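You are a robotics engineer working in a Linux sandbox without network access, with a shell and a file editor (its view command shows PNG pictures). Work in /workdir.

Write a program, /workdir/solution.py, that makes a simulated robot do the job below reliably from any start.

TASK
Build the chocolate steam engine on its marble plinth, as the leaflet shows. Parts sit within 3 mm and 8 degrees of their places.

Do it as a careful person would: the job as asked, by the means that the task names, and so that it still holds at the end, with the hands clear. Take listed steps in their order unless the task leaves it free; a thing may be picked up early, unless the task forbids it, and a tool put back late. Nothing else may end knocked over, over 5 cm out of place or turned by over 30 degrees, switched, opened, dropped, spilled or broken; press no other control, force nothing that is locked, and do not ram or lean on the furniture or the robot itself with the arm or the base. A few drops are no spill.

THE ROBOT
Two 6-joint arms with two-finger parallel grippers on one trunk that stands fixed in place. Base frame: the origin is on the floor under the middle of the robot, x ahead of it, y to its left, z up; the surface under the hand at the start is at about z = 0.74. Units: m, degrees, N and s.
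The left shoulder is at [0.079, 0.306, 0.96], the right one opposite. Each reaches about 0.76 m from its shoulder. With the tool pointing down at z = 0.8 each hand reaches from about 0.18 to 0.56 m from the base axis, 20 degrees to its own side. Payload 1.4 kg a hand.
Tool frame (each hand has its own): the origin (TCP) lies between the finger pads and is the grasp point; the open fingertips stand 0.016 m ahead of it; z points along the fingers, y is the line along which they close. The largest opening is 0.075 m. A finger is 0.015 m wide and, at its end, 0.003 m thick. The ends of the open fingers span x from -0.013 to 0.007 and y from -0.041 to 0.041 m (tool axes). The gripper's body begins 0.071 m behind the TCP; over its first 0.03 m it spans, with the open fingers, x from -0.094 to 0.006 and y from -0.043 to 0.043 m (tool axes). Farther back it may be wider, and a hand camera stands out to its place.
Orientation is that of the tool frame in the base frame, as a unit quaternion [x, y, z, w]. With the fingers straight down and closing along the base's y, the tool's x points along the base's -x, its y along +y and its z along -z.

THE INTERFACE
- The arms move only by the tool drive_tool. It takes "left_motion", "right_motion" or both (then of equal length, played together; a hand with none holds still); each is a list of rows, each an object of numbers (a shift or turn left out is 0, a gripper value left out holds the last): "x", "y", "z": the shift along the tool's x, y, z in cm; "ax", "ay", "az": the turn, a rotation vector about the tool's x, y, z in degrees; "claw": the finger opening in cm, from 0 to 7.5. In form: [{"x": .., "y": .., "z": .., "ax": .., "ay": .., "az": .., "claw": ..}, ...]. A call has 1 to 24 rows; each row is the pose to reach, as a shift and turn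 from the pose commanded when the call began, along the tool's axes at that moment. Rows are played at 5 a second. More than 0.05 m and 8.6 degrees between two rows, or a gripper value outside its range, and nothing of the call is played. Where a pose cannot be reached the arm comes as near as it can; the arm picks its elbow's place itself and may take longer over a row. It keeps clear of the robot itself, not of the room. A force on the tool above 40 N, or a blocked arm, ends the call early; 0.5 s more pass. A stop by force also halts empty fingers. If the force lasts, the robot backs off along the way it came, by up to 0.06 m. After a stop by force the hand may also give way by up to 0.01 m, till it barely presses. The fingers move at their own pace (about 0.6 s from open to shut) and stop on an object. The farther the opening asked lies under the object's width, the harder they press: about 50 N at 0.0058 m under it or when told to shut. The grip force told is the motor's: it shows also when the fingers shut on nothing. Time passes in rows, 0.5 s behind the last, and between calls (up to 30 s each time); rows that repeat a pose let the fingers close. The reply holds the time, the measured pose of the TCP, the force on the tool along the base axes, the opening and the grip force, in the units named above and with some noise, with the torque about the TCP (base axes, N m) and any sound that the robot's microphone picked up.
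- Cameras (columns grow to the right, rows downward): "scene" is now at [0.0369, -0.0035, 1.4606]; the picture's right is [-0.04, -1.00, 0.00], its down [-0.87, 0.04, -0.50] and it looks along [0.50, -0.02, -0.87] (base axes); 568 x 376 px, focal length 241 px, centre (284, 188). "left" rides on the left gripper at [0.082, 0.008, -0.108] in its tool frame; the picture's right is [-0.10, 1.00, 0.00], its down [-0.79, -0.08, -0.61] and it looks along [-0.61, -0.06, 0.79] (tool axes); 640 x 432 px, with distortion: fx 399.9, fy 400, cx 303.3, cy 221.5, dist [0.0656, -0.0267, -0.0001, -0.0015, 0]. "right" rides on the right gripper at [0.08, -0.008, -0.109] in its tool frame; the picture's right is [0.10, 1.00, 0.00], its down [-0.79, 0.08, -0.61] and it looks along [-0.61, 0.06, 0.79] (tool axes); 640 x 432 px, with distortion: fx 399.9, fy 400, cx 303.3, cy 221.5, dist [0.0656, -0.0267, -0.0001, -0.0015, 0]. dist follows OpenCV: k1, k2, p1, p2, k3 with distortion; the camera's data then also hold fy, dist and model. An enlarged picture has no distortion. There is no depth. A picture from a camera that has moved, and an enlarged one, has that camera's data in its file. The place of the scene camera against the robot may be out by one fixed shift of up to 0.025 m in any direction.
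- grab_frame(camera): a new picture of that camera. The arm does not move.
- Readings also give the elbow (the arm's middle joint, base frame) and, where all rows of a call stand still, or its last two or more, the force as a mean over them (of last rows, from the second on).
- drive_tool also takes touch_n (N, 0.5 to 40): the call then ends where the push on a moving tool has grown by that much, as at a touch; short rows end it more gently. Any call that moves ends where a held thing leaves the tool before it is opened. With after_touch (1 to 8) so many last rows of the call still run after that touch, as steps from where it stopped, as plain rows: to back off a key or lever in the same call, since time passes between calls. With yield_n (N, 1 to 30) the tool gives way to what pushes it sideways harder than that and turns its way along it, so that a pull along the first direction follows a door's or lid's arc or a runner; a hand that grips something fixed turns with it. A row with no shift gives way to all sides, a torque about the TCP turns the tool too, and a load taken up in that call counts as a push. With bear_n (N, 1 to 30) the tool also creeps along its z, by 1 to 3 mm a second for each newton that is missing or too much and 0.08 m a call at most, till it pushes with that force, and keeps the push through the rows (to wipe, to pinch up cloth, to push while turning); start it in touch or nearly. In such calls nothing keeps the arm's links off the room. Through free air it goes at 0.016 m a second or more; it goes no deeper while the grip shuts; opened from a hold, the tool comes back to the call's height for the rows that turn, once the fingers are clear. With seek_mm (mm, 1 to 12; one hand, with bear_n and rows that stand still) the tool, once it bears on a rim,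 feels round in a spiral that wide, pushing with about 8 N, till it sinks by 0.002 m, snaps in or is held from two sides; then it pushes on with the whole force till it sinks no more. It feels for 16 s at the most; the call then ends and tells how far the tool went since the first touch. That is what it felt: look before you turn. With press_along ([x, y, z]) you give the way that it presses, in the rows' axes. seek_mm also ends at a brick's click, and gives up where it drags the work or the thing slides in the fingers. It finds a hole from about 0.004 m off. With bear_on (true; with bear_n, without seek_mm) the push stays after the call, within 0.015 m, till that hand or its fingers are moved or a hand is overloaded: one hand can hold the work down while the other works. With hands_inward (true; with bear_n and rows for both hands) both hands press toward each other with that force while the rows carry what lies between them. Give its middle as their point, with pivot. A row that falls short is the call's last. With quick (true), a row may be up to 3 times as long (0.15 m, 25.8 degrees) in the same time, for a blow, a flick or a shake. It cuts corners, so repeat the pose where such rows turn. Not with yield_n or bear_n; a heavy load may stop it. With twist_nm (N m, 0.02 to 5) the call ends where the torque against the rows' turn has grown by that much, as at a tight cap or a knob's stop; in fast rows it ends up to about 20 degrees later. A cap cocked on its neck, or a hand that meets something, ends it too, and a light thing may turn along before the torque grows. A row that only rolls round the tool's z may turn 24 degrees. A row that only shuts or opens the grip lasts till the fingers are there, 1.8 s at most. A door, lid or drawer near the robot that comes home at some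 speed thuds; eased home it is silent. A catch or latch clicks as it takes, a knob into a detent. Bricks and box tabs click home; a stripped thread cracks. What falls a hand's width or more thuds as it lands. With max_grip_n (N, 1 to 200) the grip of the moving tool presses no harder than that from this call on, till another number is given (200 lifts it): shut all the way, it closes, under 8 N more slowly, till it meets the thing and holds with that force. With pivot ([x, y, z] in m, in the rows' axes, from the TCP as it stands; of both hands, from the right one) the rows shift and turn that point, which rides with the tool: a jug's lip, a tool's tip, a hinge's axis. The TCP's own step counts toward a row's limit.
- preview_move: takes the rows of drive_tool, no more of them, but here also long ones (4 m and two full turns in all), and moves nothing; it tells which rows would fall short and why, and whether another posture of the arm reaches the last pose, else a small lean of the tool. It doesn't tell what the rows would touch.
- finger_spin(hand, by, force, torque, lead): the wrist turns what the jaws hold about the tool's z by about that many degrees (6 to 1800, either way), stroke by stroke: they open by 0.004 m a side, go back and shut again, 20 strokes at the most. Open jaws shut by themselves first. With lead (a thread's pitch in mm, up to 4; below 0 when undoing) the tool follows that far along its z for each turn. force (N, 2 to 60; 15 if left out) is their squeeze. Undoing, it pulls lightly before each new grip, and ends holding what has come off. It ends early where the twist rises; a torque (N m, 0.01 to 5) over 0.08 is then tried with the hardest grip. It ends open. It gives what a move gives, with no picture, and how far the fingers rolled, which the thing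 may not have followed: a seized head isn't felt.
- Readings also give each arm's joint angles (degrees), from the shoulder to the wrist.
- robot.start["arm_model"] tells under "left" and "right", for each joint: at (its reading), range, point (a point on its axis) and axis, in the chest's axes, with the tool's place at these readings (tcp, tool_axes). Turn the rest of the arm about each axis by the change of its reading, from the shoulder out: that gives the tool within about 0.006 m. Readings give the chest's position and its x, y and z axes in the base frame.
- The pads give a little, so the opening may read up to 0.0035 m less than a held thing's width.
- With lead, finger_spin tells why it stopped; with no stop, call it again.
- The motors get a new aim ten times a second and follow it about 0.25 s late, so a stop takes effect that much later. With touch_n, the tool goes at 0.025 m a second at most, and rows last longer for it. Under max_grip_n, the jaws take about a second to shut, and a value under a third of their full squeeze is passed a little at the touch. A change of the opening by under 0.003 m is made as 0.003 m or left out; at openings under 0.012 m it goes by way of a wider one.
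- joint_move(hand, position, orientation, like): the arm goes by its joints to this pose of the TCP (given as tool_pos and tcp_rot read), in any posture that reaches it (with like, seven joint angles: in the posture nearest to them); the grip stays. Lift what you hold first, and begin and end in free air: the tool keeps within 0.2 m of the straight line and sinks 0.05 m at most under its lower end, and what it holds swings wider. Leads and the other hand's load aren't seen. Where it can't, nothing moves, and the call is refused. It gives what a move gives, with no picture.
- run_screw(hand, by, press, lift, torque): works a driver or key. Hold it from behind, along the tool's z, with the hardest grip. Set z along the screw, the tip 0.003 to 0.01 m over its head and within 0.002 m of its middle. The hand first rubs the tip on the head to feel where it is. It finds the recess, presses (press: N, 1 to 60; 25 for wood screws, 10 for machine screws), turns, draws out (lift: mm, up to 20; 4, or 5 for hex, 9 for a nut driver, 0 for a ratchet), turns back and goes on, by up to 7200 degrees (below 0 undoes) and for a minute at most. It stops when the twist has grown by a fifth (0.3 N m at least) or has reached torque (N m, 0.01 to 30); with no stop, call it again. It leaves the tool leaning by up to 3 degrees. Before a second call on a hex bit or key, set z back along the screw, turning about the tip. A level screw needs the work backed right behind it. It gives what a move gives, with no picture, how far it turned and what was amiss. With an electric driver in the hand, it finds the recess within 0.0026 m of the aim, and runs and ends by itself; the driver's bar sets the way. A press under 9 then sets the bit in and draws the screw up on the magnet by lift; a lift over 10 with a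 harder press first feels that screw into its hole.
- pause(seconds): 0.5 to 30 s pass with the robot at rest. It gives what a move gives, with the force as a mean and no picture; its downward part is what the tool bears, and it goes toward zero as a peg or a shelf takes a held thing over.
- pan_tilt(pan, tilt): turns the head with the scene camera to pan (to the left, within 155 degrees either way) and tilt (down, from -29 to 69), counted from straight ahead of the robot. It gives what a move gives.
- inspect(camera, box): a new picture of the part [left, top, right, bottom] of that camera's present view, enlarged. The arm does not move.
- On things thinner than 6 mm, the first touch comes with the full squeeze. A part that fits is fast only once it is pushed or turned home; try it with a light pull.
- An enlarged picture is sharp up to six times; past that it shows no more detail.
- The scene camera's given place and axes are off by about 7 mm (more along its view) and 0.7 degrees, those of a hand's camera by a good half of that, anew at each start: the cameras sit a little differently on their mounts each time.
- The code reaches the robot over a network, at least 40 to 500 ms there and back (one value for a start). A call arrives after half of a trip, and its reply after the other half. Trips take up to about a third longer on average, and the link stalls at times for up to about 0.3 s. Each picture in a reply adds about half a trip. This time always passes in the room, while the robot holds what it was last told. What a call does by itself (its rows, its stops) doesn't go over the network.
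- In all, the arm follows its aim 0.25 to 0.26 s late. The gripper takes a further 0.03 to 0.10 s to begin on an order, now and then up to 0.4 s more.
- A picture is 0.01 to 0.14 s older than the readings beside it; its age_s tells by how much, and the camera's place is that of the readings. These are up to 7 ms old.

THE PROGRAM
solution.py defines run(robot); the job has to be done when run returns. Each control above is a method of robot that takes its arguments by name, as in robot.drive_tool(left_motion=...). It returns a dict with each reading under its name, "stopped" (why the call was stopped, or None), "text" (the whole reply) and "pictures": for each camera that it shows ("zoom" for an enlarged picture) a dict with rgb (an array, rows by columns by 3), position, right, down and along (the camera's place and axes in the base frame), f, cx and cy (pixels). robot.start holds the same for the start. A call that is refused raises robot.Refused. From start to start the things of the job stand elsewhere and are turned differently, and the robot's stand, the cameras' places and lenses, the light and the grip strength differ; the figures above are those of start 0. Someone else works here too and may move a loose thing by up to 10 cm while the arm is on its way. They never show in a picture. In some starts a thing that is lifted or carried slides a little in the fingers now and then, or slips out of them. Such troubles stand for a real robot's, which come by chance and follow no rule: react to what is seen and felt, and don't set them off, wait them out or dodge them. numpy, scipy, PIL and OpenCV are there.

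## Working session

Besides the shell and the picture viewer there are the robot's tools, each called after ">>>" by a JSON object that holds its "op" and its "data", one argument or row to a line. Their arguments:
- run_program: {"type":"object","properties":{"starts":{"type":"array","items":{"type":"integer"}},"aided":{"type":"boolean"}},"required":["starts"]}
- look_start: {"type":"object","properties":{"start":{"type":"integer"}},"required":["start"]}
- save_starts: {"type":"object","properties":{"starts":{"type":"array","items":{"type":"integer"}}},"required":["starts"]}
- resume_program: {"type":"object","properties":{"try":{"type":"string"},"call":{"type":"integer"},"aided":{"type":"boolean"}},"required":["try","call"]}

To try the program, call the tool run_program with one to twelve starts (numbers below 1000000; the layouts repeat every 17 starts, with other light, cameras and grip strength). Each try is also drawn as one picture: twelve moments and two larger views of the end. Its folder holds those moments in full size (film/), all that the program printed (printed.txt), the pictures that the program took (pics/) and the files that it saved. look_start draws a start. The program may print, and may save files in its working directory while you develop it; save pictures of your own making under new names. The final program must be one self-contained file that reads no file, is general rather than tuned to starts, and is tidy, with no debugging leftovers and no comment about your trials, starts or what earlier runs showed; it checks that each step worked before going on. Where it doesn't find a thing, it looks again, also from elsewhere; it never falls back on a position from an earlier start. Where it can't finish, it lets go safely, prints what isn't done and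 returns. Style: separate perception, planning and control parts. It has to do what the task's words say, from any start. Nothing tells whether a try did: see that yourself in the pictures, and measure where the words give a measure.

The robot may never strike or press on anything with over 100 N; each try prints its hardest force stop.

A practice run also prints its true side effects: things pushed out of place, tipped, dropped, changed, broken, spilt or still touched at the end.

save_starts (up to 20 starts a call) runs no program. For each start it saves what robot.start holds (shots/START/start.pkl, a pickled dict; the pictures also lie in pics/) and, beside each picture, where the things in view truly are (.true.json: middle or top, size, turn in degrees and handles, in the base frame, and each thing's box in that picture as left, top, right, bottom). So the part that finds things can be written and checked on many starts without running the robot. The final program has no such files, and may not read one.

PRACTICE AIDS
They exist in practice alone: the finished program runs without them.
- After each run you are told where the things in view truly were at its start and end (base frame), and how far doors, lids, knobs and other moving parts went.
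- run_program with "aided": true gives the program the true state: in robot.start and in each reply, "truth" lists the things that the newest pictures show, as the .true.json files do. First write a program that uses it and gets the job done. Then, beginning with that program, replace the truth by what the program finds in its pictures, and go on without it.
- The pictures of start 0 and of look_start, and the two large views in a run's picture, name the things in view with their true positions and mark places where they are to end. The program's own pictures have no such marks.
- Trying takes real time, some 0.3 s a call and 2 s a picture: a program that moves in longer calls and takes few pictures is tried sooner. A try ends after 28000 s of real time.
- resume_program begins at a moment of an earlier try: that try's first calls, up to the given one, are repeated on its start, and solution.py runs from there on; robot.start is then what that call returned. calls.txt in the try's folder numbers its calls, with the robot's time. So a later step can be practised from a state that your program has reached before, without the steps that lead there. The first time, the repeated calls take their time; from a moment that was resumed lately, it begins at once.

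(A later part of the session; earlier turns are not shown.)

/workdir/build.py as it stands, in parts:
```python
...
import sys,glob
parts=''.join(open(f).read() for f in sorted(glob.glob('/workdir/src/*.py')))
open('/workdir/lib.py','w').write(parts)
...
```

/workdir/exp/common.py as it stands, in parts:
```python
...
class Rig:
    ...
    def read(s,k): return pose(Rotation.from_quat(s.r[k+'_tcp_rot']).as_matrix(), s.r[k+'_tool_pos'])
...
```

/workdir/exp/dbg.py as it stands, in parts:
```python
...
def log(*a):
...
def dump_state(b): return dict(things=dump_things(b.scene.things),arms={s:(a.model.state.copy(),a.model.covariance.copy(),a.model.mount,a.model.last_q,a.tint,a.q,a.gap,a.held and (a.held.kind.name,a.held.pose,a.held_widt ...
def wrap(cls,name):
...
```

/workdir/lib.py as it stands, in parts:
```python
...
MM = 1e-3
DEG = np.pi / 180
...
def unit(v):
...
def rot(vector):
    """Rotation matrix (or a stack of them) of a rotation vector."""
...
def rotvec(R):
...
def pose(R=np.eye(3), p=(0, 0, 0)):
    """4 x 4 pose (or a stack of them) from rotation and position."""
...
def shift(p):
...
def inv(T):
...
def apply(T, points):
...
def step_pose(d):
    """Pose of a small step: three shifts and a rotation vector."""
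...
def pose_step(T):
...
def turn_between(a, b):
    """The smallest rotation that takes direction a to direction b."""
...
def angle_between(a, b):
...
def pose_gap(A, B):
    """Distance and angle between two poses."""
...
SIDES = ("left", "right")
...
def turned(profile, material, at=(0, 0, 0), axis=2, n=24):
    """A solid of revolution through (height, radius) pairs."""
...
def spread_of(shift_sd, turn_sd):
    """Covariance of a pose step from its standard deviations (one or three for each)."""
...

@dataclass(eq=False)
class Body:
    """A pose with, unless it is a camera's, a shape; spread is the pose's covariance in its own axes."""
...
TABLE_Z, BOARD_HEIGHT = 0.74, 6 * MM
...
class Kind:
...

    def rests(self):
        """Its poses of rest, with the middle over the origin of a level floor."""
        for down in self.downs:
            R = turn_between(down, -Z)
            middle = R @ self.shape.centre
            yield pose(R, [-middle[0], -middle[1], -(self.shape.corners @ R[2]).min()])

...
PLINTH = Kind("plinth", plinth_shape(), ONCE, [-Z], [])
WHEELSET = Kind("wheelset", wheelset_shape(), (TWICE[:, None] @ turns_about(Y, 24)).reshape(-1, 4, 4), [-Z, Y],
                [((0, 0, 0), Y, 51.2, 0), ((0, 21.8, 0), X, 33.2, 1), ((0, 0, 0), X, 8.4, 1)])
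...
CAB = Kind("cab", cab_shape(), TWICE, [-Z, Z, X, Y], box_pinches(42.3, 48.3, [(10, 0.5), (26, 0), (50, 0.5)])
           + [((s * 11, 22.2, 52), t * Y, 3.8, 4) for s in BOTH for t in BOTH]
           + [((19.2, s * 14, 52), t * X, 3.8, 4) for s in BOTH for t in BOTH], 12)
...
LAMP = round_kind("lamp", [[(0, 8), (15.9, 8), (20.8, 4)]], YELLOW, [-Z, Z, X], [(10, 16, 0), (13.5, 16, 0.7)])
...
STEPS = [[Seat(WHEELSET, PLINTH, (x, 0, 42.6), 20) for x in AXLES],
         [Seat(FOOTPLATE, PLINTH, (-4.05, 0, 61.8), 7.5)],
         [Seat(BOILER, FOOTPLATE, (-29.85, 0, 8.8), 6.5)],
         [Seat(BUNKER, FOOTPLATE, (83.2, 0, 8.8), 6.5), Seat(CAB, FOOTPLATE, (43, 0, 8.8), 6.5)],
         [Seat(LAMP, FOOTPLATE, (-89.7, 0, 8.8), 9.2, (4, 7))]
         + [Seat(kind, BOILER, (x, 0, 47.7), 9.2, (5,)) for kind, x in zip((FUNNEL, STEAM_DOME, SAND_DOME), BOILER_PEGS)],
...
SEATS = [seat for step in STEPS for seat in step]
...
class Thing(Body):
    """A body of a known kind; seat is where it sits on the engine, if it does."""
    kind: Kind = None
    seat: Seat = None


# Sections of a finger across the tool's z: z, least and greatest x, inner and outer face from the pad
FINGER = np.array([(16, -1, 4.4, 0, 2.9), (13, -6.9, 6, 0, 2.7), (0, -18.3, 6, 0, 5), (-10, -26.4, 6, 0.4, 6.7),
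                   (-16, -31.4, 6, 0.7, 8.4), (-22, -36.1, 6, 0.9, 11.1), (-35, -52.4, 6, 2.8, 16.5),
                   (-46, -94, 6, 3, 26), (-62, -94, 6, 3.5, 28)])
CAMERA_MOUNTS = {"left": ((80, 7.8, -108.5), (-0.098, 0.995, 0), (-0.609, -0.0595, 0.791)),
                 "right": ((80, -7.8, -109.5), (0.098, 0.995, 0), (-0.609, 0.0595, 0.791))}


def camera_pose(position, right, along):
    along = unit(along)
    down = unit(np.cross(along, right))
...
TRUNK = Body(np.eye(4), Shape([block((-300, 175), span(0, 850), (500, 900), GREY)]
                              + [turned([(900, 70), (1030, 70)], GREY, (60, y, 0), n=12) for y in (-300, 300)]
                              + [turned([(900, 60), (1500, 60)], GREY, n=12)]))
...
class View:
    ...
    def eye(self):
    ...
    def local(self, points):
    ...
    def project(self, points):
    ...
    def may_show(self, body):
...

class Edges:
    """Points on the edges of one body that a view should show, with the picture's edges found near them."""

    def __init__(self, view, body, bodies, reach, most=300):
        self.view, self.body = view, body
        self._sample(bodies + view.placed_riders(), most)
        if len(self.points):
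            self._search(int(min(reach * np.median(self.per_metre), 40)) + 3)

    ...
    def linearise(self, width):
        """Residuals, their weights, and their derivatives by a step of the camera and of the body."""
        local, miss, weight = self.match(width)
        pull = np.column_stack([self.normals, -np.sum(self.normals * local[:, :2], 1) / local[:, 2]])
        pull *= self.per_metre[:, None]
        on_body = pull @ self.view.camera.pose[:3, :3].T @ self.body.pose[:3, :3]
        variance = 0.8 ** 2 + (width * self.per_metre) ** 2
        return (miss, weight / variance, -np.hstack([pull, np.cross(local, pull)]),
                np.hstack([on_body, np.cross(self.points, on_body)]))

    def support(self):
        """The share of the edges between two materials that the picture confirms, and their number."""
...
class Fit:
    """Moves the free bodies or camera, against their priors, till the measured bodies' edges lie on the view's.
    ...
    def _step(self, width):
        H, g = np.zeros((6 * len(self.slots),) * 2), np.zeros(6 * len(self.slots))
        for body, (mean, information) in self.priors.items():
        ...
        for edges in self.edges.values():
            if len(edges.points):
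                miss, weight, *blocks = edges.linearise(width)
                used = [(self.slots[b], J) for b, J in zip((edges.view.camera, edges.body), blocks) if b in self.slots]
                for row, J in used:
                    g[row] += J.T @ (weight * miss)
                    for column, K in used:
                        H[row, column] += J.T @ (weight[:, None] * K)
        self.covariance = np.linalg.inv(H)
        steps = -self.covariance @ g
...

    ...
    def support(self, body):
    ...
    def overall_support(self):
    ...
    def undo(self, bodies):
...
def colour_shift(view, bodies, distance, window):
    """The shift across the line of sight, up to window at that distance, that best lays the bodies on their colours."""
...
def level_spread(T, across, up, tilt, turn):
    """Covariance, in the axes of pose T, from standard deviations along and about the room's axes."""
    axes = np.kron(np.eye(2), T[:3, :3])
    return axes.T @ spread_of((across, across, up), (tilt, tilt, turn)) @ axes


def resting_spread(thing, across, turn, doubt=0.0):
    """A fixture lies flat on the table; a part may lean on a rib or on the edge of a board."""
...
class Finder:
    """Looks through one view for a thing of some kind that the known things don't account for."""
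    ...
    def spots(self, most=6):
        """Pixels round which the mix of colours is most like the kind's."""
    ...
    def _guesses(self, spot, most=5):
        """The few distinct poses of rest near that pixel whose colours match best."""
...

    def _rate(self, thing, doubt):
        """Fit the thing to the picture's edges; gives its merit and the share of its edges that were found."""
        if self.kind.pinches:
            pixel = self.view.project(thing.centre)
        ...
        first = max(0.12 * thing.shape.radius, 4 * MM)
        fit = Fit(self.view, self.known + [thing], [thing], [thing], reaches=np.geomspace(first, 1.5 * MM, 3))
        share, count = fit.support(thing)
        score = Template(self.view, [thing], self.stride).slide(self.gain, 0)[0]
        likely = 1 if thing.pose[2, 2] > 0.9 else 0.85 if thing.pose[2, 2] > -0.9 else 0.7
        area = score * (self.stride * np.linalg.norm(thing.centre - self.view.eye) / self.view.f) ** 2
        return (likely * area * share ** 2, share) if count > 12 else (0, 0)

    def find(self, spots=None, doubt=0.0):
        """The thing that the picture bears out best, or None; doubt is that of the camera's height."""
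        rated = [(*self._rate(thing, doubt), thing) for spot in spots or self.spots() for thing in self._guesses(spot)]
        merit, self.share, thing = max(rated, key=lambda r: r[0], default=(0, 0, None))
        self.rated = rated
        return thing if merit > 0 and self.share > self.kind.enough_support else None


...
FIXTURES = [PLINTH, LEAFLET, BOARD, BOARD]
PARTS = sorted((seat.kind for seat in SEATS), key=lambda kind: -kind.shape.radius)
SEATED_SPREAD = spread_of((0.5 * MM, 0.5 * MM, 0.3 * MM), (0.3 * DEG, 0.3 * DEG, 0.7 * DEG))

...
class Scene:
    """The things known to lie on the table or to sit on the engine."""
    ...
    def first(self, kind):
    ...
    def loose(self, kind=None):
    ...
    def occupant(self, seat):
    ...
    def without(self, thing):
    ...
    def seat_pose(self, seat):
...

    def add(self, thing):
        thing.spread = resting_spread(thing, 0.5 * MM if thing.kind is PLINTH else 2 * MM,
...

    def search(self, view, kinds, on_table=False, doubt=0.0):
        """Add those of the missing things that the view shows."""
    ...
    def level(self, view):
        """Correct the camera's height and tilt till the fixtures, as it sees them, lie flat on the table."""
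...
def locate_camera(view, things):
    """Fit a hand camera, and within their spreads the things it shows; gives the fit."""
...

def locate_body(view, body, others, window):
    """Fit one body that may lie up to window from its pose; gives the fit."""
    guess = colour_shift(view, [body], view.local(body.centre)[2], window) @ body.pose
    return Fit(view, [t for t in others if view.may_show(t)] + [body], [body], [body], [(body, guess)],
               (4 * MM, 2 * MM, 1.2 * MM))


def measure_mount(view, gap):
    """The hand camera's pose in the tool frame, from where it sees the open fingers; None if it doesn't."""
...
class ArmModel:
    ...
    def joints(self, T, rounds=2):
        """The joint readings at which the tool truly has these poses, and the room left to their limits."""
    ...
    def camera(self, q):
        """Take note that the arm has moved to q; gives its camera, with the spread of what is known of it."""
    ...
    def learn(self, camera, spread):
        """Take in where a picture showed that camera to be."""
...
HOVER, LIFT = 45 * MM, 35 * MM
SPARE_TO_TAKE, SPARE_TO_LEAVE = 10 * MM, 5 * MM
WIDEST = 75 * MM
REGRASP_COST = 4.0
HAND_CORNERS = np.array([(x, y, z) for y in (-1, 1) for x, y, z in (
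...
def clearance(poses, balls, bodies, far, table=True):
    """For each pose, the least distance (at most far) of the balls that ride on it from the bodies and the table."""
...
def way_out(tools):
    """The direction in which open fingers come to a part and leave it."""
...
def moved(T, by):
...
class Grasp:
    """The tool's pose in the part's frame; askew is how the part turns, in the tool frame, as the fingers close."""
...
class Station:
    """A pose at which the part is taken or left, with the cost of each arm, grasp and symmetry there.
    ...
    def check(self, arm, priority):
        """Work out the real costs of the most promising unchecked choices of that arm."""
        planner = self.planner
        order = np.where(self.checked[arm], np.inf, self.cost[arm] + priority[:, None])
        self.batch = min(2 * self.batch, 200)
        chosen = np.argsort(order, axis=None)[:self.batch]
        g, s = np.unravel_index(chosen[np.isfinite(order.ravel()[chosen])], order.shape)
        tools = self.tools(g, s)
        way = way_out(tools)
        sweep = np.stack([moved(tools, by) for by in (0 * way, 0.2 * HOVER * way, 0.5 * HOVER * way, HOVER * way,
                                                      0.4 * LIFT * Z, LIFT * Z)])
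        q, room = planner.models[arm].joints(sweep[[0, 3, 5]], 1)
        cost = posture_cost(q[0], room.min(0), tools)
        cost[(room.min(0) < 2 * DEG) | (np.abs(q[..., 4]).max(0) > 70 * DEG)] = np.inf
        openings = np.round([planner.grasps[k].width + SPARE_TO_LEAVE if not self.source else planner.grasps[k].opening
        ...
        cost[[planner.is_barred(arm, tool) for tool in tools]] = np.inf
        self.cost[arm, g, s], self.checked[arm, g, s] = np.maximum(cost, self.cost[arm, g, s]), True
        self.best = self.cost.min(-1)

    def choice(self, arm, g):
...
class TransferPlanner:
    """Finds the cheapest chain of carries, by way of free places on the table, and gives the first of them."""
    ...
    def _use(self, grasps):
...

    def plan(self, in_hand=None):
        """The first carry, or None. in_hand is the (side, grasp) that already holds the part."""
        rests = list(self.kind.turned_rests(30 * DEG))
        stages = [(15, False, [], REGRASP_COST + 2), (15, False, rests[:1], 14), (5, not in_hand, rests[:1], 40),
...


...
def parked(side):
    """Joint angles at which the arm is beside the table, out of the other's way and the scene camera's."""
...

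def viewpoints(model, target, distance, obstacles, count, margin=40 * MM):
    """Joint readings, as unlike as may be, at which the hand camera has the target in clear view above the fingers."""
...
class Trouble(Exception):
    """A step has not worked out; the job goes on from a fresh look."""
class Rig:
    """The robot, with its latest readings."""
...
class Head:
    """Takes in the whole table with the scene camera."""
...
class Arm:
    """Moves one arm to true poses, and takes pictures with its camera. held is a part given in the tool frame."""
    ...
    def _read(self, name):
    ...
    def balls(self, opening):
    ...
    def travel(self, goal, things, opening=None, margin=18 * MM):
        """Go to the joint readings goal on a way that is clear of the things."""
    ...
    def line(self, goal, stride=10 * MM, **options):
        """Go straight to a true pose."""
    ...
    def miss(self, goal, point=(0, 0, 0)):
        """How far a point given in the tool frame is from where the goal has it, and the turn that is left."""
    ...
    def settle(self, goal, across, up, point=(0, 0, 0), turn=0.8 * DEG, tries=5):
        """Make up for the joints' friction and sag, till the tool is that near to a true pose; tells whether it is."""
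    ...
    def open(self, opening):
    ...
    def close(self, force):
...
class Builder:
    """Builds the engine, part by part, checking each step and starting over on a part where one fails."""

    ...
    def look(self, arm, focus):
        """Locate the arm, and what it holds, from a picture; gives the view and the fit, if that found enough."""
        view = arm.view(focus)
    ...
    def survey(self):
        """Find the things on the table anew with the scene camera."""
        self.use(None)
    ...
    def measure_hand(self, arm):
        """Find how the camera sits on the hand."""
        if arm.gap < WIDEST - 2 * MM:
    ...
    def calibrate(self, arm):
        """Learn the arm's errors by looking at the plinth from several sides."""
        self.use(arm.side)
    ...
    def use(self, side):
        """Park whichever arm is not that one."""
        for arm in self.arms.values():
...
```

```bash
cd /workdir && python3 - <<'EOF'
import re
def sub(f,a,b,n=1):
    s=open(f).read(); assert s.count(a)>=1,(f,a); open(f,'w').write(s.replace(a,b) if n==0 else s.replace(a,b,n))
# --- spread carried into a part's axes
sub('src/30_solids.py','''@dataclass(eq=False)
class Body:''','''def spread_seen_from(T, spread):
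    """The covariance of a frame's steps, as that of the steps of a pose T which rides in that frame."""
    back = inv(T)
    transfer = np.kron(np.eye(2), back[:3, :3])
    transfer[:3, 3:] = np.cross(back[:3, 3], back[:3, :3].T).T
    return transfer @ spread @ transfer.T


@dataclass(eq=False)
class Body:''')
sub('src/54_finding.py','''    axes = np.kron(np.eye(2), T[:3, :3])
    return axes.T @ spread_of((across, across, up), (tilt, tilt, turn)) @ axes
''','''    return spread_seen_from(pose(T[:3, :3]), spread_of((across, across, up), (tilt, tilt, turn)))
''')
# --- doubt about a body's size
sub('src/52_fitting.py','''        """Residuals, their weights, and their derivatives by a step of the camera and of the body."""
''','''        """The information that the edges hold on their residual, a step of the camera and one of the body (13 x 13).

        The body's size is in some doubt, so a small one tells little about its distance.
        """
''')
sub('src/52_fitting.py','''        variance = 0.8 ** 2 + (width * self.per_metre) ** 2
        return (miss, weight / variance, -np.hstack([pull, np.cross(local, pull)]),
                np.hstack([on_body, np.cross(self.points, on_body)]))
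''','''        swell = np.sum(on_body * (self.points - self.body.shape.centre), 1) * SIZE_DOUBT / self.body.shape.radius
        columns = np.column_stack([swell, miss, -pull, -np.cross(local, pull), on_body, np.cross(self.points, on_body)])
        H = columns.T @ (columns * (weight / (0.8 ** 2 + (width * self.per_metre) ** 2))[:, None])
        return H[1:, 1:] - np.outer(H[0, 1:], H[0, 1:]) / (H[0, 0] + 1)
''')
sub('src/52_fitting.py','''                miss, weight, *blocks = edges.linearise(width)
                used = [(self.slots[b], J) for b, J in zip((edges.view.camera, edges.body), blocks) if b in self.slots]
                for row, J in used:
                    g[row] += J.T @ (weight * miss)
                    for column, K in used:
                        H[row, column] += J.T @ (weight[:, None] * K)
''','''                information = edges.linearise(width)
                used = [(self.slots[b], own) for b, own in ((edges.view.camera, slice(1, 7)), (edges.body, slice(7, 13)))
                        if b in self.slots]
                for row, own_row in used:
                    g[row] += information[own_row, 0]
                    for column, own_column in used:
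                        H[row, column] += information[own_row, own_column]
''')
sub('src/52_fitting.py','''class Edges:''','''SIZE_DOUBT = 0.3 * MM


class Edges:''')
# --- planner: real costs on their own
sub('src/60_grasping.py','''        g, s = np.unravel_index(chosen[np.isfinite(order.ravel()[chosen])], order.shape)
        tools = self.tools(g, s)
        way = way_out(tools)
''','''        g, s = np.unravel_index(chosen[np.isfinite(order.ravel()[chosen])], order.shape)
        self.cost[arm, g, s] = np.maximum(self.real_costs(arm, g, self.tools(g, s)), self.cost[arm, g, s])
        self.checked[arm, g, s], self.best = True, self.cost.min(-1)

    def real_costs(self, arm, g, tools):
        """What it costs that arm to come to these tool poses with these grasps, and to go away again."""
        planner, way = self.planner, way_out(tools)
''')
sub('src/60_grasping.py','''        planner = self.planner
        order = np.where''','''        order = np.where''')
sub('src/60_grasping.py','''        self.cost[arm, g, s], self.checked[arm, g, s] = np.maximum(cost, self.cost[arm, g, s]), True
        self.best = self.cost.min(-1)
''','''        return cost
''')
sub('src/60_grasping.py','''    seat: Seat
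    cost: float
''','''    seat: Seat
    cost: float

    def taking(self, thing):
        return thing.pose @ self.symmetry @ self.grasp.tool @ self.grasp.askew

    def grip(self, thing, tool):
        """The part's pose in the tool frame once the fingers, closing at that pose, have squared and centred it."""
        planned = self.symmetry @ self.grasp.tool
        found = inv(tool) @ thing.pose @ planned
        squared = shift(PAD) @ pose(turn_between(found[:3, 1], Y)) @ shift(-PAD) @ found
        return moved(squared, -squared[1, 3] * Y) @ inv(planned)
''')
sub('src/60_grasping.py','''WIDEST = 75 * MM
''','''WIDEST, PAD = 75 * MM, 8 * MM * Z
''')
sub('src/60_grasping.py','''    def plan(self, in_hand=None):
        """The first carry, or None. in_hand is the (side, grasp) that already holds the part."""
''','''    def allows(self, transfer):
        """Whether the part, as it lies now, can still be taken as that carry has it."""
        self._use([transfer.grasp])
        source = Station(self, self.thing.pose, source=True)
        return source.real_costs(SIDES.index(transfer.side), [0], transfer.taking(self.thing)[None])[0] < transfer.cost + 3

    def plan(self, in_hand=None):
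        """The first carry, or None. in_hand is the (side, grasp) that already holds the part."""
        self.least_room = -0.7 * MM if in_hand else 0.3 * MM
''')
sub('src/56_scene.py','''def locate_body(view, body, others, window):
    """Fit one body that may lie up to window from its pose; gives the fit."""
    guess = colour_shift(view, [body], view.local(body.centre)[2], window) @ body.pose
    return Fit(view, [t for t in others if view.may_show(t)] + [body], [body], [body], [(body, guess)],
               (4 * MM, 2 * MM, 1.2 * MM))
''','''def locate_body(view, body, others, guesses, window=10 * MM):
    """Fit one body, from the best of these poses or of places up to window beside them.

    Gives the share of its edges that the picture confirms, and their number.
    """
    prior, shown = body.pose, [t for t in others if t is not body and view.may_show(t)] + [body]
    results = []
    for guess, slide in itertools.product(guesses, (False, True)):
        if slide:
            guess = colour_shift(view, [Body(guess, body.shape)], view.local(body.centre)[2], window) @ guess
        fit = Fit(view, shown, [body], [body], [(body, guess)], (4 * MM, 2 * MM, 1.2 * MM))
        share, count = fit.support(body)
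        results.append((share - 0.03 * len(results) ** 0.5, share, count, body.pose))
        body.pose = prior
        if share > 0.8 or (count < FEW_EDGES and len(results) == 1):
            break
    _, share, count, body.pose = max(results, key=lambda result: result[0])
    return share, count


def locate_held(view, held, mount, others):
    """Fit the part in the hand, which may have slid down or swung between the pads; tells whether it was made out."""
    tool = view.camera.pose @ inv(mount)
    spread = spread_of(0.6 * MM, np.array([1.5, 5, 1.5]) * DEG)
    spread[:3, :3] += np.outer(*[2 * MM * tool[2, :3] * (1, 0, 1)] * 2)
    body = Body(tool @ held.pose, held.shape, spread_seen_from(shift(-PAD) @ held.pose, spread))
    swings = shift(PAD) @ pose(rot(np.array([0, -12, 12, -25, 25])[:, None] * DEG * Y)) @ shift(-PAD)
    view.riders, riders = view.riders[:-1], view.riders
    share, count = locate_body(view, body, others, tool @ swings @ held.pose)
    view.riders = riders
    if share > 0.55 and count >= FEW_EDGES:
        held.pose = inv(tool) @ body.pose
        return True
    return False
''')
sub('src/56_scene.py','''SEATED_SPREAD =''','''FEW_EDGES = 25
SEATED_SPREAD =''')
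sub('src/56_scene.py','''    def add(self, thing):''','''    def open_seats(self):
        """The empty seats of the first step that isn't done."""
        return next(filter(None, ([seat for seat in step if not self.occupant(seat)] for step in STEPS)), [])

    def add(self, thing):''')
sub('src/40_catalogue.py','''    def rests(self):''','''    def nearest_twin(self, T, other):
        """Of the poses in which the part looks as it does at T, the one that is turned least from the other."""
        twins = T @ self.symmetries
        return twins[pose_gap(twins, other)[1].argmin()]

    def misfit(self, T, goal):
        """How far the part's middle at T is from where it is at the goal, and how far it is visibly turned."""
        offset = apply(T, self.shape.centre) - apply(goal, self.shape.centre)
        if self.spin_axis is None:
            return offset, pose_gap(self.nearest_twin(T, goal), goal)[1]
        return offset, angle_between(self.nearest_twin(T, goal)[:3, :3] @ self.spin_axis, goal[:3, :3] @ self.spin_axis)

    @property
    def spin_axis(self):
        return unit(rotvec(self.symmetries[1, :3, :3])) if len(self.symmetries) > 2 else None

    def rests(self):''')
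EOF
cat > src/80_task.py <<'EOF'


# ======================================================================================
# The job
# ======================================================================================

GUARD_N = 15
MOST_TROUBLES = 12


class Builder:
    """Builds the engine, part by part, checking each step and starting over on a part where one fails."""

    def __init__(self, robot):
        self.rig, self.scene = Rig(robot), Scene()
        self.head, self.arms = Head(self.rig), {side: Arm(self.rig, side) for side in SIDES}
        self.active, self.barred = None, []

    # ---- looking

    def look(self, arm, focus):
        """Locate the arm, and what it holds, from a picture; gives the view and the fit, if that found enough."""
        view = arm.view(focus)
        fit = locate_camera(view, self.scene.things)
        if fit and fit.overall_support() > 0.55:
            arm.model.learn(view.camera, fit.spread(view.camera))
            fit.undo([t for t in fit.edges if fit.support(t)[0] < 0.5 or t.kind is PLINTH])
        elif fit:
            fit.undo(fit.slots)
            fit = None
        if arm.held:
            locate_held(view, arm.held, arm.model.mount, self.scene.things)
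        return view, fit

    def identify(self, arm, thing):
        """Look at a loose part with an open mind: it may lie otherwise than it seemed to, or have been moved."""
        view, fit = self.look(arm, thing.centre)
        finder = Finder(view, thing.kind, self.scene.without(thing))
        found = finder.find([view.project(thing.centre)], rival=thing) or finder.find()
        if found is None:
            self.scene.things.remove(thing)
            raise Trouble(f"the {thing.kind.name} is not where it was")
        if found is not thing:
            thing.pose = thing.kind.nearest_twin(found.pose, thing.pose)
            thing.spread = resting_spread(thing, 2 * MM, 3 * DEG)

    def follow(self, arm, thing):
        """Refine where a part is that should not have moved; tells whether it is still there."""
        _, fit = self.look(arm, thing.centre)
        share, count = fit.support(thing) if fit and thing in fit.edges else (0, FEW_EDGES)
        return share > 0.45 or count < FEW_EDGES

    def survey(self):
        """Find the things on the table anew with the scene camera."""
        self.use(None)
        view = self.head.view()
        if not self.scene.things:
            self.scene.search(view, FIXTURES, True, 15 * MM)
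            self.scene.level(view)
        self.scene.things = [t for t in self.scene.things if t not in self.scene.loose()]
        self.scene.search(view, FIXTURES + PARTS, True)

    def measure_hand(self, arm):
        """Find how the camera sits on the hand."""
        if arm.gap < WIDEST - 2 * MM:
            arm.open(WIDEST)
        mount = measure_mount(arm.view(bare=True), arm.gap)
        if mount is not None:
            arm.model.mount = mount
        return mount is not None

    def calibrate(self, arm):
        """Learn the arm's errors by looking at the plinth from several sides."""
        self.use(arm.side)
        target = self.scene.first(PLINTH).centre
        for goal in viewpoints(arm.model, target, 0.28, self.scene.things + [TRUNK], 3, 70 * MM):
            arm.travel(goal, self.scene.things, margin=60 * MM)
            self.look(arm, target)

    # ---- moving

    def use(self, side):
        """Park whichever arm is not that one."""
        for arm in self.arms.values():
            if arm.side != side and np.abs(arm.q - parked(arm.side)).max() > 10 * DEG:
                arm.travel(parked(arm.side), self.scene.things, margin=30 * MM)
        self.active = side
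        return self.arms.get(side)

    def planner(self, thing, seats):
        return TransferPlanner(self.scene, [arm.model for arm in self.arms.values()], thing, seats, self.barred, self.active)

    def hover_over(self, thing, seats):
        """Bring a hand over the part, planning anew till what it sees bears the plan out; gives arm and plan."""
        transfer = None
        for _ in range(5):
            if transfer is None or not self.planner(thing, seats).allows(transfer):
                transfer = self.planner(thing, seats).plan()
            if transfer is None:
                break
            arm, tool = self.use(transfer.side), transfer.taking(thing)
            arm.travel(arm.model.joints(moved(tool, HOVER * way_out(tool)))[0], self.scene.things, transfer.grasp.opening)
            self.identify(arm, thing)
            distance, angle = pose_gap(tool, transfer.taking(thing))
            if distance < 12 * MM and angle < 10 * DEG and self.planner(thing, seats).allows(transfer):
                return arm, transfer
            if angle > 20 * DEG:
                transfer = None
        raise Trouble(f"there is no way to take the {thing.kind.name} to its place")

    def take(self, thing, seats):
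        """Pick a loose part up; gives the arm that holds it."""
        arm, transfer = self.hover_over(thing, seats)
        for distance, leeway in ((0.6 * HOVER, 2 * MM), (0, 1 * MM)):
            tool = transfer.taking(thing)
            goal = moved(tool, distance * way_out(tool))
            arm.line(goal, touch_n=GUARD_N)
            arm.settle(goal, leeway, leeway, tries=3)
            if not self.follow(arm, thing):
                raise Trouble(f"the {thing.kind.name} has moved")
        arm.settle(transfer.taking(thing), 1.5 * MM, 1.5 * MM, turn=3 * DEG, tries=2)
        grip = transfer.grip(thing, arm.tool)
        arm.close(thing.kind.grip_n)
        if not -4.5 * MM < arm.gap - transfer.grasp.width < 2.5 * MM:
            self.barred.append((arm.side, tool))
            arm.open(transfer.grasp.opening)
            raise Trouble(f"the fingers have not closed squarely on the {thing.kind.name}")
        self.scene.things.remove(thing)
        arm.held, arm.held_width = Thing(grip, thing.shape, kind=thing.kind), arm.gap
        arm.line(moved(arm.tool, LIFT * Z))
        self.look(arm, apply(arm.tool, arm.held.centre))
        return arm

    def aim(self, arm, goal, height):
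        """Hold the part that far over its goal (a function, as it is refined), as nearly as the camera can tell."""
        for _ in range(4):
            tool = moved(goal(), height * Z) @ inv(arm.held.pose)
            if pose_gap(arm.tool, tool)[0] > 4 * MM:
                arm.line(tool, touch_n=GUARD_N)
            arm.settle(tool, 0.5 * MM, 1.5 * MM, arm.held.pose[:3, 3])
            self.look(arm, goal()[:3, 3])
            offset, angle = arm.miss(moved(goal(), height * Z) @ inv(arm.held.pose), arm.held.pose[:3, 3])
            if np.linalg.norm(offset[:2]) < 0.8 * MM and angle < 1.5 * DEG:
                return

    def lower(self, arm, goal, entry):
        """Let the part down past the guides, which begin that far over its goal; tells whether it has got there."""
        for height in ([entry - 4 * MM] if entry > 10 * MM else []) + [0.5 * MM]:
            tool = moved(goal(), height * Z) @ inv(arm.held.pose)
            arm.line(tool, 4 * MM, touch_n=GUARD_N)
            arm.settle(tool, 2 * MM, 1.2 * MM, arm.held.pose[:3, 3], 2 * DEG, 2)
            self.look(arm, goal()[:3, 3])
            offset, angle = arm.held.kind.misfit(arm.tool @ arm.held.pose, moved(goal(), height * Z))
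            if np.linalg.norm(offset[:2]) > 2.5 * MM or offset[2] > 2.5 * MM or angle > 6 * DEG:
                return False
        return True

    def put(self, arm, transfer):
        """Set the part in the hand down at the carry's goal and draw the hand back; gives the part."""
        seat = transfer.seat
        relative = inv(self.scene.seat_pose(seat)) @ transfer.goal if seat else None

        def goal():
            return self.scene.seat_pose(seat) @ relative if seat else transfer.goal

        entry = max(seat.entry * MM - relative[2, 3], 0) if seat else 2 * MM
        arm.travel(clear_above(arm.model, goal() @ inv(arm.held.pose), arm.balls(arm.gap), self.scene.things), self.scene.things)
        self.look(arm, goal()[:3, 3])
        for _ in range(3):
            self.aim(arm, goal, entry + 4 * MM)
            if self.lower(arm, goal, entry):
                break
            arm.line(moved(arm.tool, (entry + 4 * MM) * Z))
        else:
            self.barred.append((arm.side, goal() @ inv(arm.held.pose)))
            raise Trouble(f"the {arm.held.kind.name} doesn't go into its place")
        thing = Thing(moved(goal(), -relative[2, 3] * Z) if seat else goal(), arm.held.shape, kind=arm.held.kind)
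        thing.spread = level_spread(thing.pose, 1.5 * MM, 1.5 * MM, 3 * DEG, 3 * DEG)
        arm.open(arm.gap + SPARE_TO_LEAVE + 1 * MM)
        self.scene.things.append(thing)
        arm.line(moved(arm.tool, HOVER * way_out(arm.tool)))
        return thing

    def confirm(self, arm, thing, seat):
        """See whether a part that was just let go sits in its seat; if not, it counts as loose again."""
        seen = self.follow(arm, thing)
        offset, angle = thing.kind.misfit(thing.pose, self.scene.seat_pose(seat))
        if not seen or np.linalg.norm(offset) > 2.5 * MM or angle > 5 * DEG:
            raise Trouble(f"the {thing.kind.name} doesn't sit in its place")
        thing.seat, thing.spread = seat, SEATED_SPREAD

    def carry(self, arm, seats):
        """Take the part in the hand to one of these seats or, for another grasp, to a free place on the table."""
        grasp = Grasp(inv(arm.held.pose), arm.gap + 1 * MM, 0.0)
        transfer = self.planner(arm.held, seats).plan((arm.side, grasp))
        if transfer is None:
            raise Trouble(f"there is no place for the {arm.held.kind.name}")
        thing = self.put(arm, transfer)
        if transfer.seat:
            self.confirm(arm, thing, transfer.seat)
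        else:
            self.follow(arm, thing)

    def advance(self):
        """Carry a part of the present step once."""
        kind = self.scene.open_seats()[0].kind
        seats = [seat for seat in self.scene.open_seats() if seat.kind is kind]
        arm = self.arms.get(self.active)
        if not (arm and arm.held):
            if not self.scene.loose(kind):
                raise Trouble(f"the {kind.name} is nowhere to be seen")
            last = arm.tool[:3, 3] if arm else np.zeros(3)
            arm = self.take(min(self.scene.loose(kind), key=lambda t: np.linalg.norm(t.centre - last)), seats)
        self.carry(arm, seats)

    def recover(self):
        """Get the hand clear after some trouble, and look the table over."""
        arm = self.arms.get(self.active)
        if arm and arm.tool[2, 3] < TABLE_Z + 0.2:
            arm.line(moved(arm.tool, 25 * MM * (Z if arm.held else way_out(arm.tool))))
        if not (arm and arm.held):
            self.survey()

    def prepare(self):
        for arm in self.arms.values():
            self.measure_hand(arm)
        self.survey()
        for arm in self.arms.values():
            self.calibrate(arm)

    def build(self):
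        self.prepare()
        troubles, shaken = 0, False
        while self.scene.open_seats() and troubles < MOST_TROUBLES:
            try:
                if shaken:
                    self.recover()
                    shaken = False
                self.advance()
            except Trouble as trouble:
                print(f"Trouble: {trouble}.")
                troubles, shaken = troubles + 1, True
        self.use(None)


def run(robot):
    Builder(robot).build()
EOF
python3 - <<'EOF'
def sub(f,a,b,n=1):
    s=open(f).read(); assert s.count(a)>=1,(f,a); open(f,'w').write(s.replace(a,b,n))
import os; os.chdir('/workdir')
sub('src/62_paths.py','''def viewpoints(''','''def clear_above(model, tool, balls, obstacles):
    """Joint readings that put the tool just high enough over that pose to be well clear, or as high as it reaches."""
    raised = moved(tool, (LIFT + np.arange(5)[:, None] * 12 * MM) * Z)
    q, room = model.joints(raised)
    reached = max(np.cumprod(room > 3 * DEG).sum(), 1)
    return q[clearance(raised[:reached], balls, obstacles, 14 * MM).argmax()]


def viewpoints(''')
sub('src/54_finding.py','''    def _rate(self, thing, doubt):
        """Fit the thing to the picture's edges; gives its merit and the share of its edges that were found."""
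''','''    def _fitted(self, thing, doubt):
        """The thing, let down on what is under it and fitted to the picture's edges."""
''')
sub('src/54_finding.py','''        fit = Fit(self.view, self.known + [thing], [thing], [thing], reaches=np.geomspace(first, 1.5 * MM, 3))
        share, count = fit.support(thing)
''','''        Fit(self.view, self.known + [thing], [thing], [thing], reaches=np.geomspace(first, 1.5 * MM, 3))
        return thing

    def _rate(self, thing):
        """How much of the picture the thing explains, and the share of its edges that are found."""
        share, count = Edges(self.view, thing, self.known + [thing], 1.5 * MM).support()
''')
sub('src/54_finding.py','''    def find(self, spots=None, doubt=0.0):
        """The thing that the picture bears out best, or None; doubt is that of the camera's height."""
        rated = [(*self._rate(thing, doubt), thing) for spot in spots or self.spots() for thing in self._guesses(spot)]
        merit, self.share, thing = max(rated, key=lambda r: r[0], default=(0, 0, None))
        self.rated = rated
        return thing if merit > 0 and self.share > self.kind.enough_support else None
''','''    def find(self, spots=None, doubt=0.0, rival=None):
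        """The thing that the picture bears out best, or None.

        doubt is that of the camera's height; a rival is what is believed to be there, and is preferred.
        """
        things = [self._fitted(thing, doubt) for spot in spots or self.spots() for thing in self._guesses(spot)]
        rated = [(*self._rate(thing), thing) for thing in things + [rival] * (rival is not None)]
        merit, share, thing = max(rated, key=lambda r: r[0] * (1.15 if r[2] is rival else 1), default=(0, 0, None))
        return thing if merit > 0 and share > self.kind.enough_support else None
''')
EOF
cat >> exp/dbg.py <<'EOF'
def tstr(T): 
    ax=T[:3,2]; return f'({T[0,3]*1e3:.0f},{T[1,3]*1e3:.0f},{T[2,3]*1e3:.0f}) tilt {np.arccos(np.clip(abs(ax[2]),0,1))/DEG:.0f}{"v" if ax[2]<0 else "^"} yaw {np.arctan2(T[1,0],T[0,0])/DEG:.0f}'
@wrap(TransferPlanner,'plan')
def _(old,self,in_hand=None):
    t0=time.process_time(); p=old(self,in_hand)
    log(f'PLAN {self.kind.name} {"in hand" if in_hand else tstr(self.thing.pose)} ->',p and f'{p.side[0]} cost {p.cost:.1f} w{p.grasp.width*1e3:.0f} {"seat%d"%SEATS.index(p.seat) if p.seat else "table"} tool {tstr(p.goal@p.grasp.tool)}'+('' if in_hand else f' from {tstr(p.taking(self.thing))}'),f'{time.process_time()-t0:.1f}s'); return p
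@wrap(Arm,'close')
def _(old,self,f): T=self.tool; old(self,f); log(f'  close gap {self.gap*1e3:.1f} F {self._read("grasp_force")} moved {pose_step(inv(T)@self.tool)*_U}')
@wrap(Arm,'line')
def _(old,self,goal,*a,**k):
    old(self,goal,*a,**k); m=self.miss(goal); log(f'  line miss {m[0]*1e3} {m[1]/DEG:.1f} F={np.array(self._read("ft_force"))}')
@wrap(Builder,'identify')
def _(old,self,arm,t):
    T=t.pose; old(self,arm,t); o,a=t.kind.misfit(t.pose,T); log(f'  identified {t.kind.name} {o*1e3} {a/DEG:.1f}')
@wrap(Builder,'lower')
def _(old,self,arm,goal,entry):
    r=old(self,arm,goal,entry); o,a=arm.held.kind.misfit(arm.tool@arm.held.pose,goal()); log(f'  lowered {r} {o*1e3} {a/DEG:.1f} F={np.array(arm._read("ft_force"))}'); return r
@wrap(Builder,'confirm')
def _(old,self,arm,t,seat):
    try: old(self,arm,t,seat)
    finally: o,a=t.kind.misfit(t.pose,self.scene.seat_pose(seat)); log(f'SEATED {t.seat is not None} {t.kind.name} {o*1e3} {a/DEG:.1f}')
@wrap(Builder,'advance')
def _(old,self):
    pickle.dump(dump_state(self),open(f'state{_CALLS[0]:04d}.pkl','wb')); old(self)
_run=run
def run(robot):
    try: _run(robot)
    except BaseException: traceback.print_exc(); log(traceback.format_exc())
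    log('END open',[s.kind.name for s in SEATS if not _B[0].scene.occupant(s)])
EOF
cat > exp/few.py <<'EOF'
MOST_TROUBLES=2
STEPS[:]=STEPS[:3]
EOF
python3 build.py exp/dbg.py exp/few.py && python3 -c "
import sys; sys.path.insert(0,'/workdir')
from lib import *
T=pose(rot([.3,.2,.5]),[.1,.2,.3]); d=np.array([1,2,3,4,5,6.])*1e-6
e=pose_step(inv(T)@step_pose(d)@T); print(np.allclose(spread_seen_from(T,np.outer(d,d))*1e12,np.outer(e,e)*1e12,atol=1e-3), WHEELSET.spin_axis, LAMP.spin_axis, CAB.spin_axis)
"
```

```text
True [0. 1. 0.] [0. 0. 1.] None
```

>>> {"op": "run_program", "data": {
  "starts": [2,10]
}}

```text
start 2: the program ran to its end; ended at 901 s after 684 calls; force stops 0; side effects: loco boiler is still touched; picture: runs/012_start2/film.png
truly, at the start (base frame, m): marble track plinth middle [0.478, 0.095, 0.774], turned 92.0 degrees; chocolate wheelset middle [0.498, 0.376, 0.763], turned 31.0 degrees; chocolate wheelset middle [0.596, 0.446, 0.763], turned -179.0 degrees; chocolate wheelset middle [0.345, 0.466, 0.757], turned 163.0 degrees; chocolate footplate middle [0.76, 0.412, 0.754], turned -171.0 degrees; chocolate boiler middle [0.387, 0.284, 0.768], turned 93.0 degrees; chocolate funnel middle [0.531, -0.181, 0.764], turned -173.0 degrees; steam dome middle [0.535, -0.42, 0.751], turned -57.0 degrees; sand dome middle [0.493, -0.07, 0.754], turned 54.0 degrees; chocolate lamp middle [0.515, -0.328, 0.756], turned -120.0 degrees; chocolate cab middle [0.46, -0.153, 0.771], turned 115.0 degrees; cab roof middle [0.638, 0.517, 0.755], turned -94.0 degrees; coal bunker middle [0.753, -0.148, 0.756], turned -117.0 degrees; coal truffle middle [0.769, -0.295, 0.752], turned 161.0 degrees; coal truffle middle [0.646, -0.349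, 0.749], turned 176.0 degrees; parts board middle [0.603, 0.398, 0.745], turned -90.0 degrees
truly, at the end (base frame, m): marble track plinth middle [0.475, 0.097, 0.774], turned 92.0 degrees; chocolate wheelset middle [0.473, 0.154, 0.782], turned -88.0 degrees; chocolate wheelset middle [0.477, 0.042, 0.782], turned 92.0 degrees; chocolate wheelset middle [0.475, 0.089, 0.782], turned 94.0 degrees; chocolate footplate middle [0.475, 0.094, 0.81], turned 91.0 degrees; chocolate boiler middle [0.1, 0.517, 0.988], turned -102.0 degrees; chocolate funnel middle [0.531, -0.181, 0.764], turned -173.0 degrees; steam dome middle [0.535, -0.42, 0.751], turned -57.0 degrees; chocolate cab middle [0.46, -0.153, 0.771], turned 115.0 degrees; cab roof middle [0.638, 0.517, 0.755], turned -94.0 degrees; coal bunker middle [0.753, -0.148, 0.756], turned -117.0 degrees; coal truffle middle [0.646, -0.349, 0.749], turned 176.0 degrees
Trouble: the wheelset doesn't go into its place.
Trouble: the boiler doesn't go into its place.

start 10: the program ran to its end; ended at 432 s after 285 calls; force stops 0; side effects: loco footplate is still touched; picture: runs/012_start10/film.png
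truly, at the start (base frame, m): marble track plinth middle [0.482, 0.037, 0.774], turned -93.0 degrees; chocolate wheelset middle [0.37, 0.12, 0.757], turned 48.0 degrees; chocolate wheelset middle [0.519, 0.424, 0.763], turned 0.0 degrees; chocolate wheelset middle [0.28, 0.4, 0.757], turned 148.0 degrees; chocolate footplate middle [0.634, 0.207, 0.755], turned 86.0 degrees; chocolate boiler middle [0.742, 0.397, 0.768], turned -53.0 degrees; chocolate funnel middle [0.476, -0.438, 0.751], turned -167.0 degrees; steam dome middle [0.27, -0.232, 0.751], turned -17.0 degrees; sand dome middle [0.354, -0.159, 0.748], turned 162.0 degrees; chocolate lamp middle [0.638, -0.099, 0.75], turned -14.0 degrees; chocolate cab middle [0.812, -0.222, 0.768], turned 149.0 degrees; cab roof middle [0.336, 0.513, 0.749], turned -173.0 degrees; coal bunker middle [0.622, -0.02, 0.752], turned 108.0 degrees; coal truffle middle [0.506, -0.258, 0.758], turned 139.0 degrees; coal truffle middle [0.599, -0.241, 0.758], turned 107.0 degrees; parts board middle [0.55, 0.323, 0.745], turned -86.0 degrees
truly, at the end (base frame, m): marble track plinth middle [0.482, 0.037, 0.774], turned -93.0 degrees; chocolate wheelset middle [0.48, -0.019, 0.782], turned 88.0 degrees; chocolate wheelset middle [0.484, 0.092, 0.782], turned 87.0 degrees; chocolate wheelset middle [0.482, 0.045, 0.782], turned 88.0 degrees; chocolate footplate middle [0.085, 0.519, 0.978], turned -108.0 degrees; chocolate boiler middle [0.742, 0.397, 0.768], turned -53.0 degrees; chocolate funnel middle [0.476, -0.438, 0.751], turned -167.0 degrees; steam dome middle [0.27, -0.232, 0.751], turned -17.0 degrees; sand dome middle [0.354, -0.159, 0.748], turned 162.0 degrees; chocolate lamp middle [0.638, -0.099, 0.75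], turned -14.0 degrees; chocolate cab middle [0.812, -0.222, 0.768], turned 149.0 degrees; cab roof middle [0.336, 0.513, 0.749], turned -173.0 degrees; coal bunker middle [0.622, -0.02, 0.752], turned 108.0 degrees; coal truffle middle [0.506, -0.258, 0.758], turned 139.0 degrees; coal truffle middle [0.599, -0.241, 0.758], turned 107.0 degrees
Trouble: there is no place for the footplate.
Trouble: there is no place for the footplate.
```

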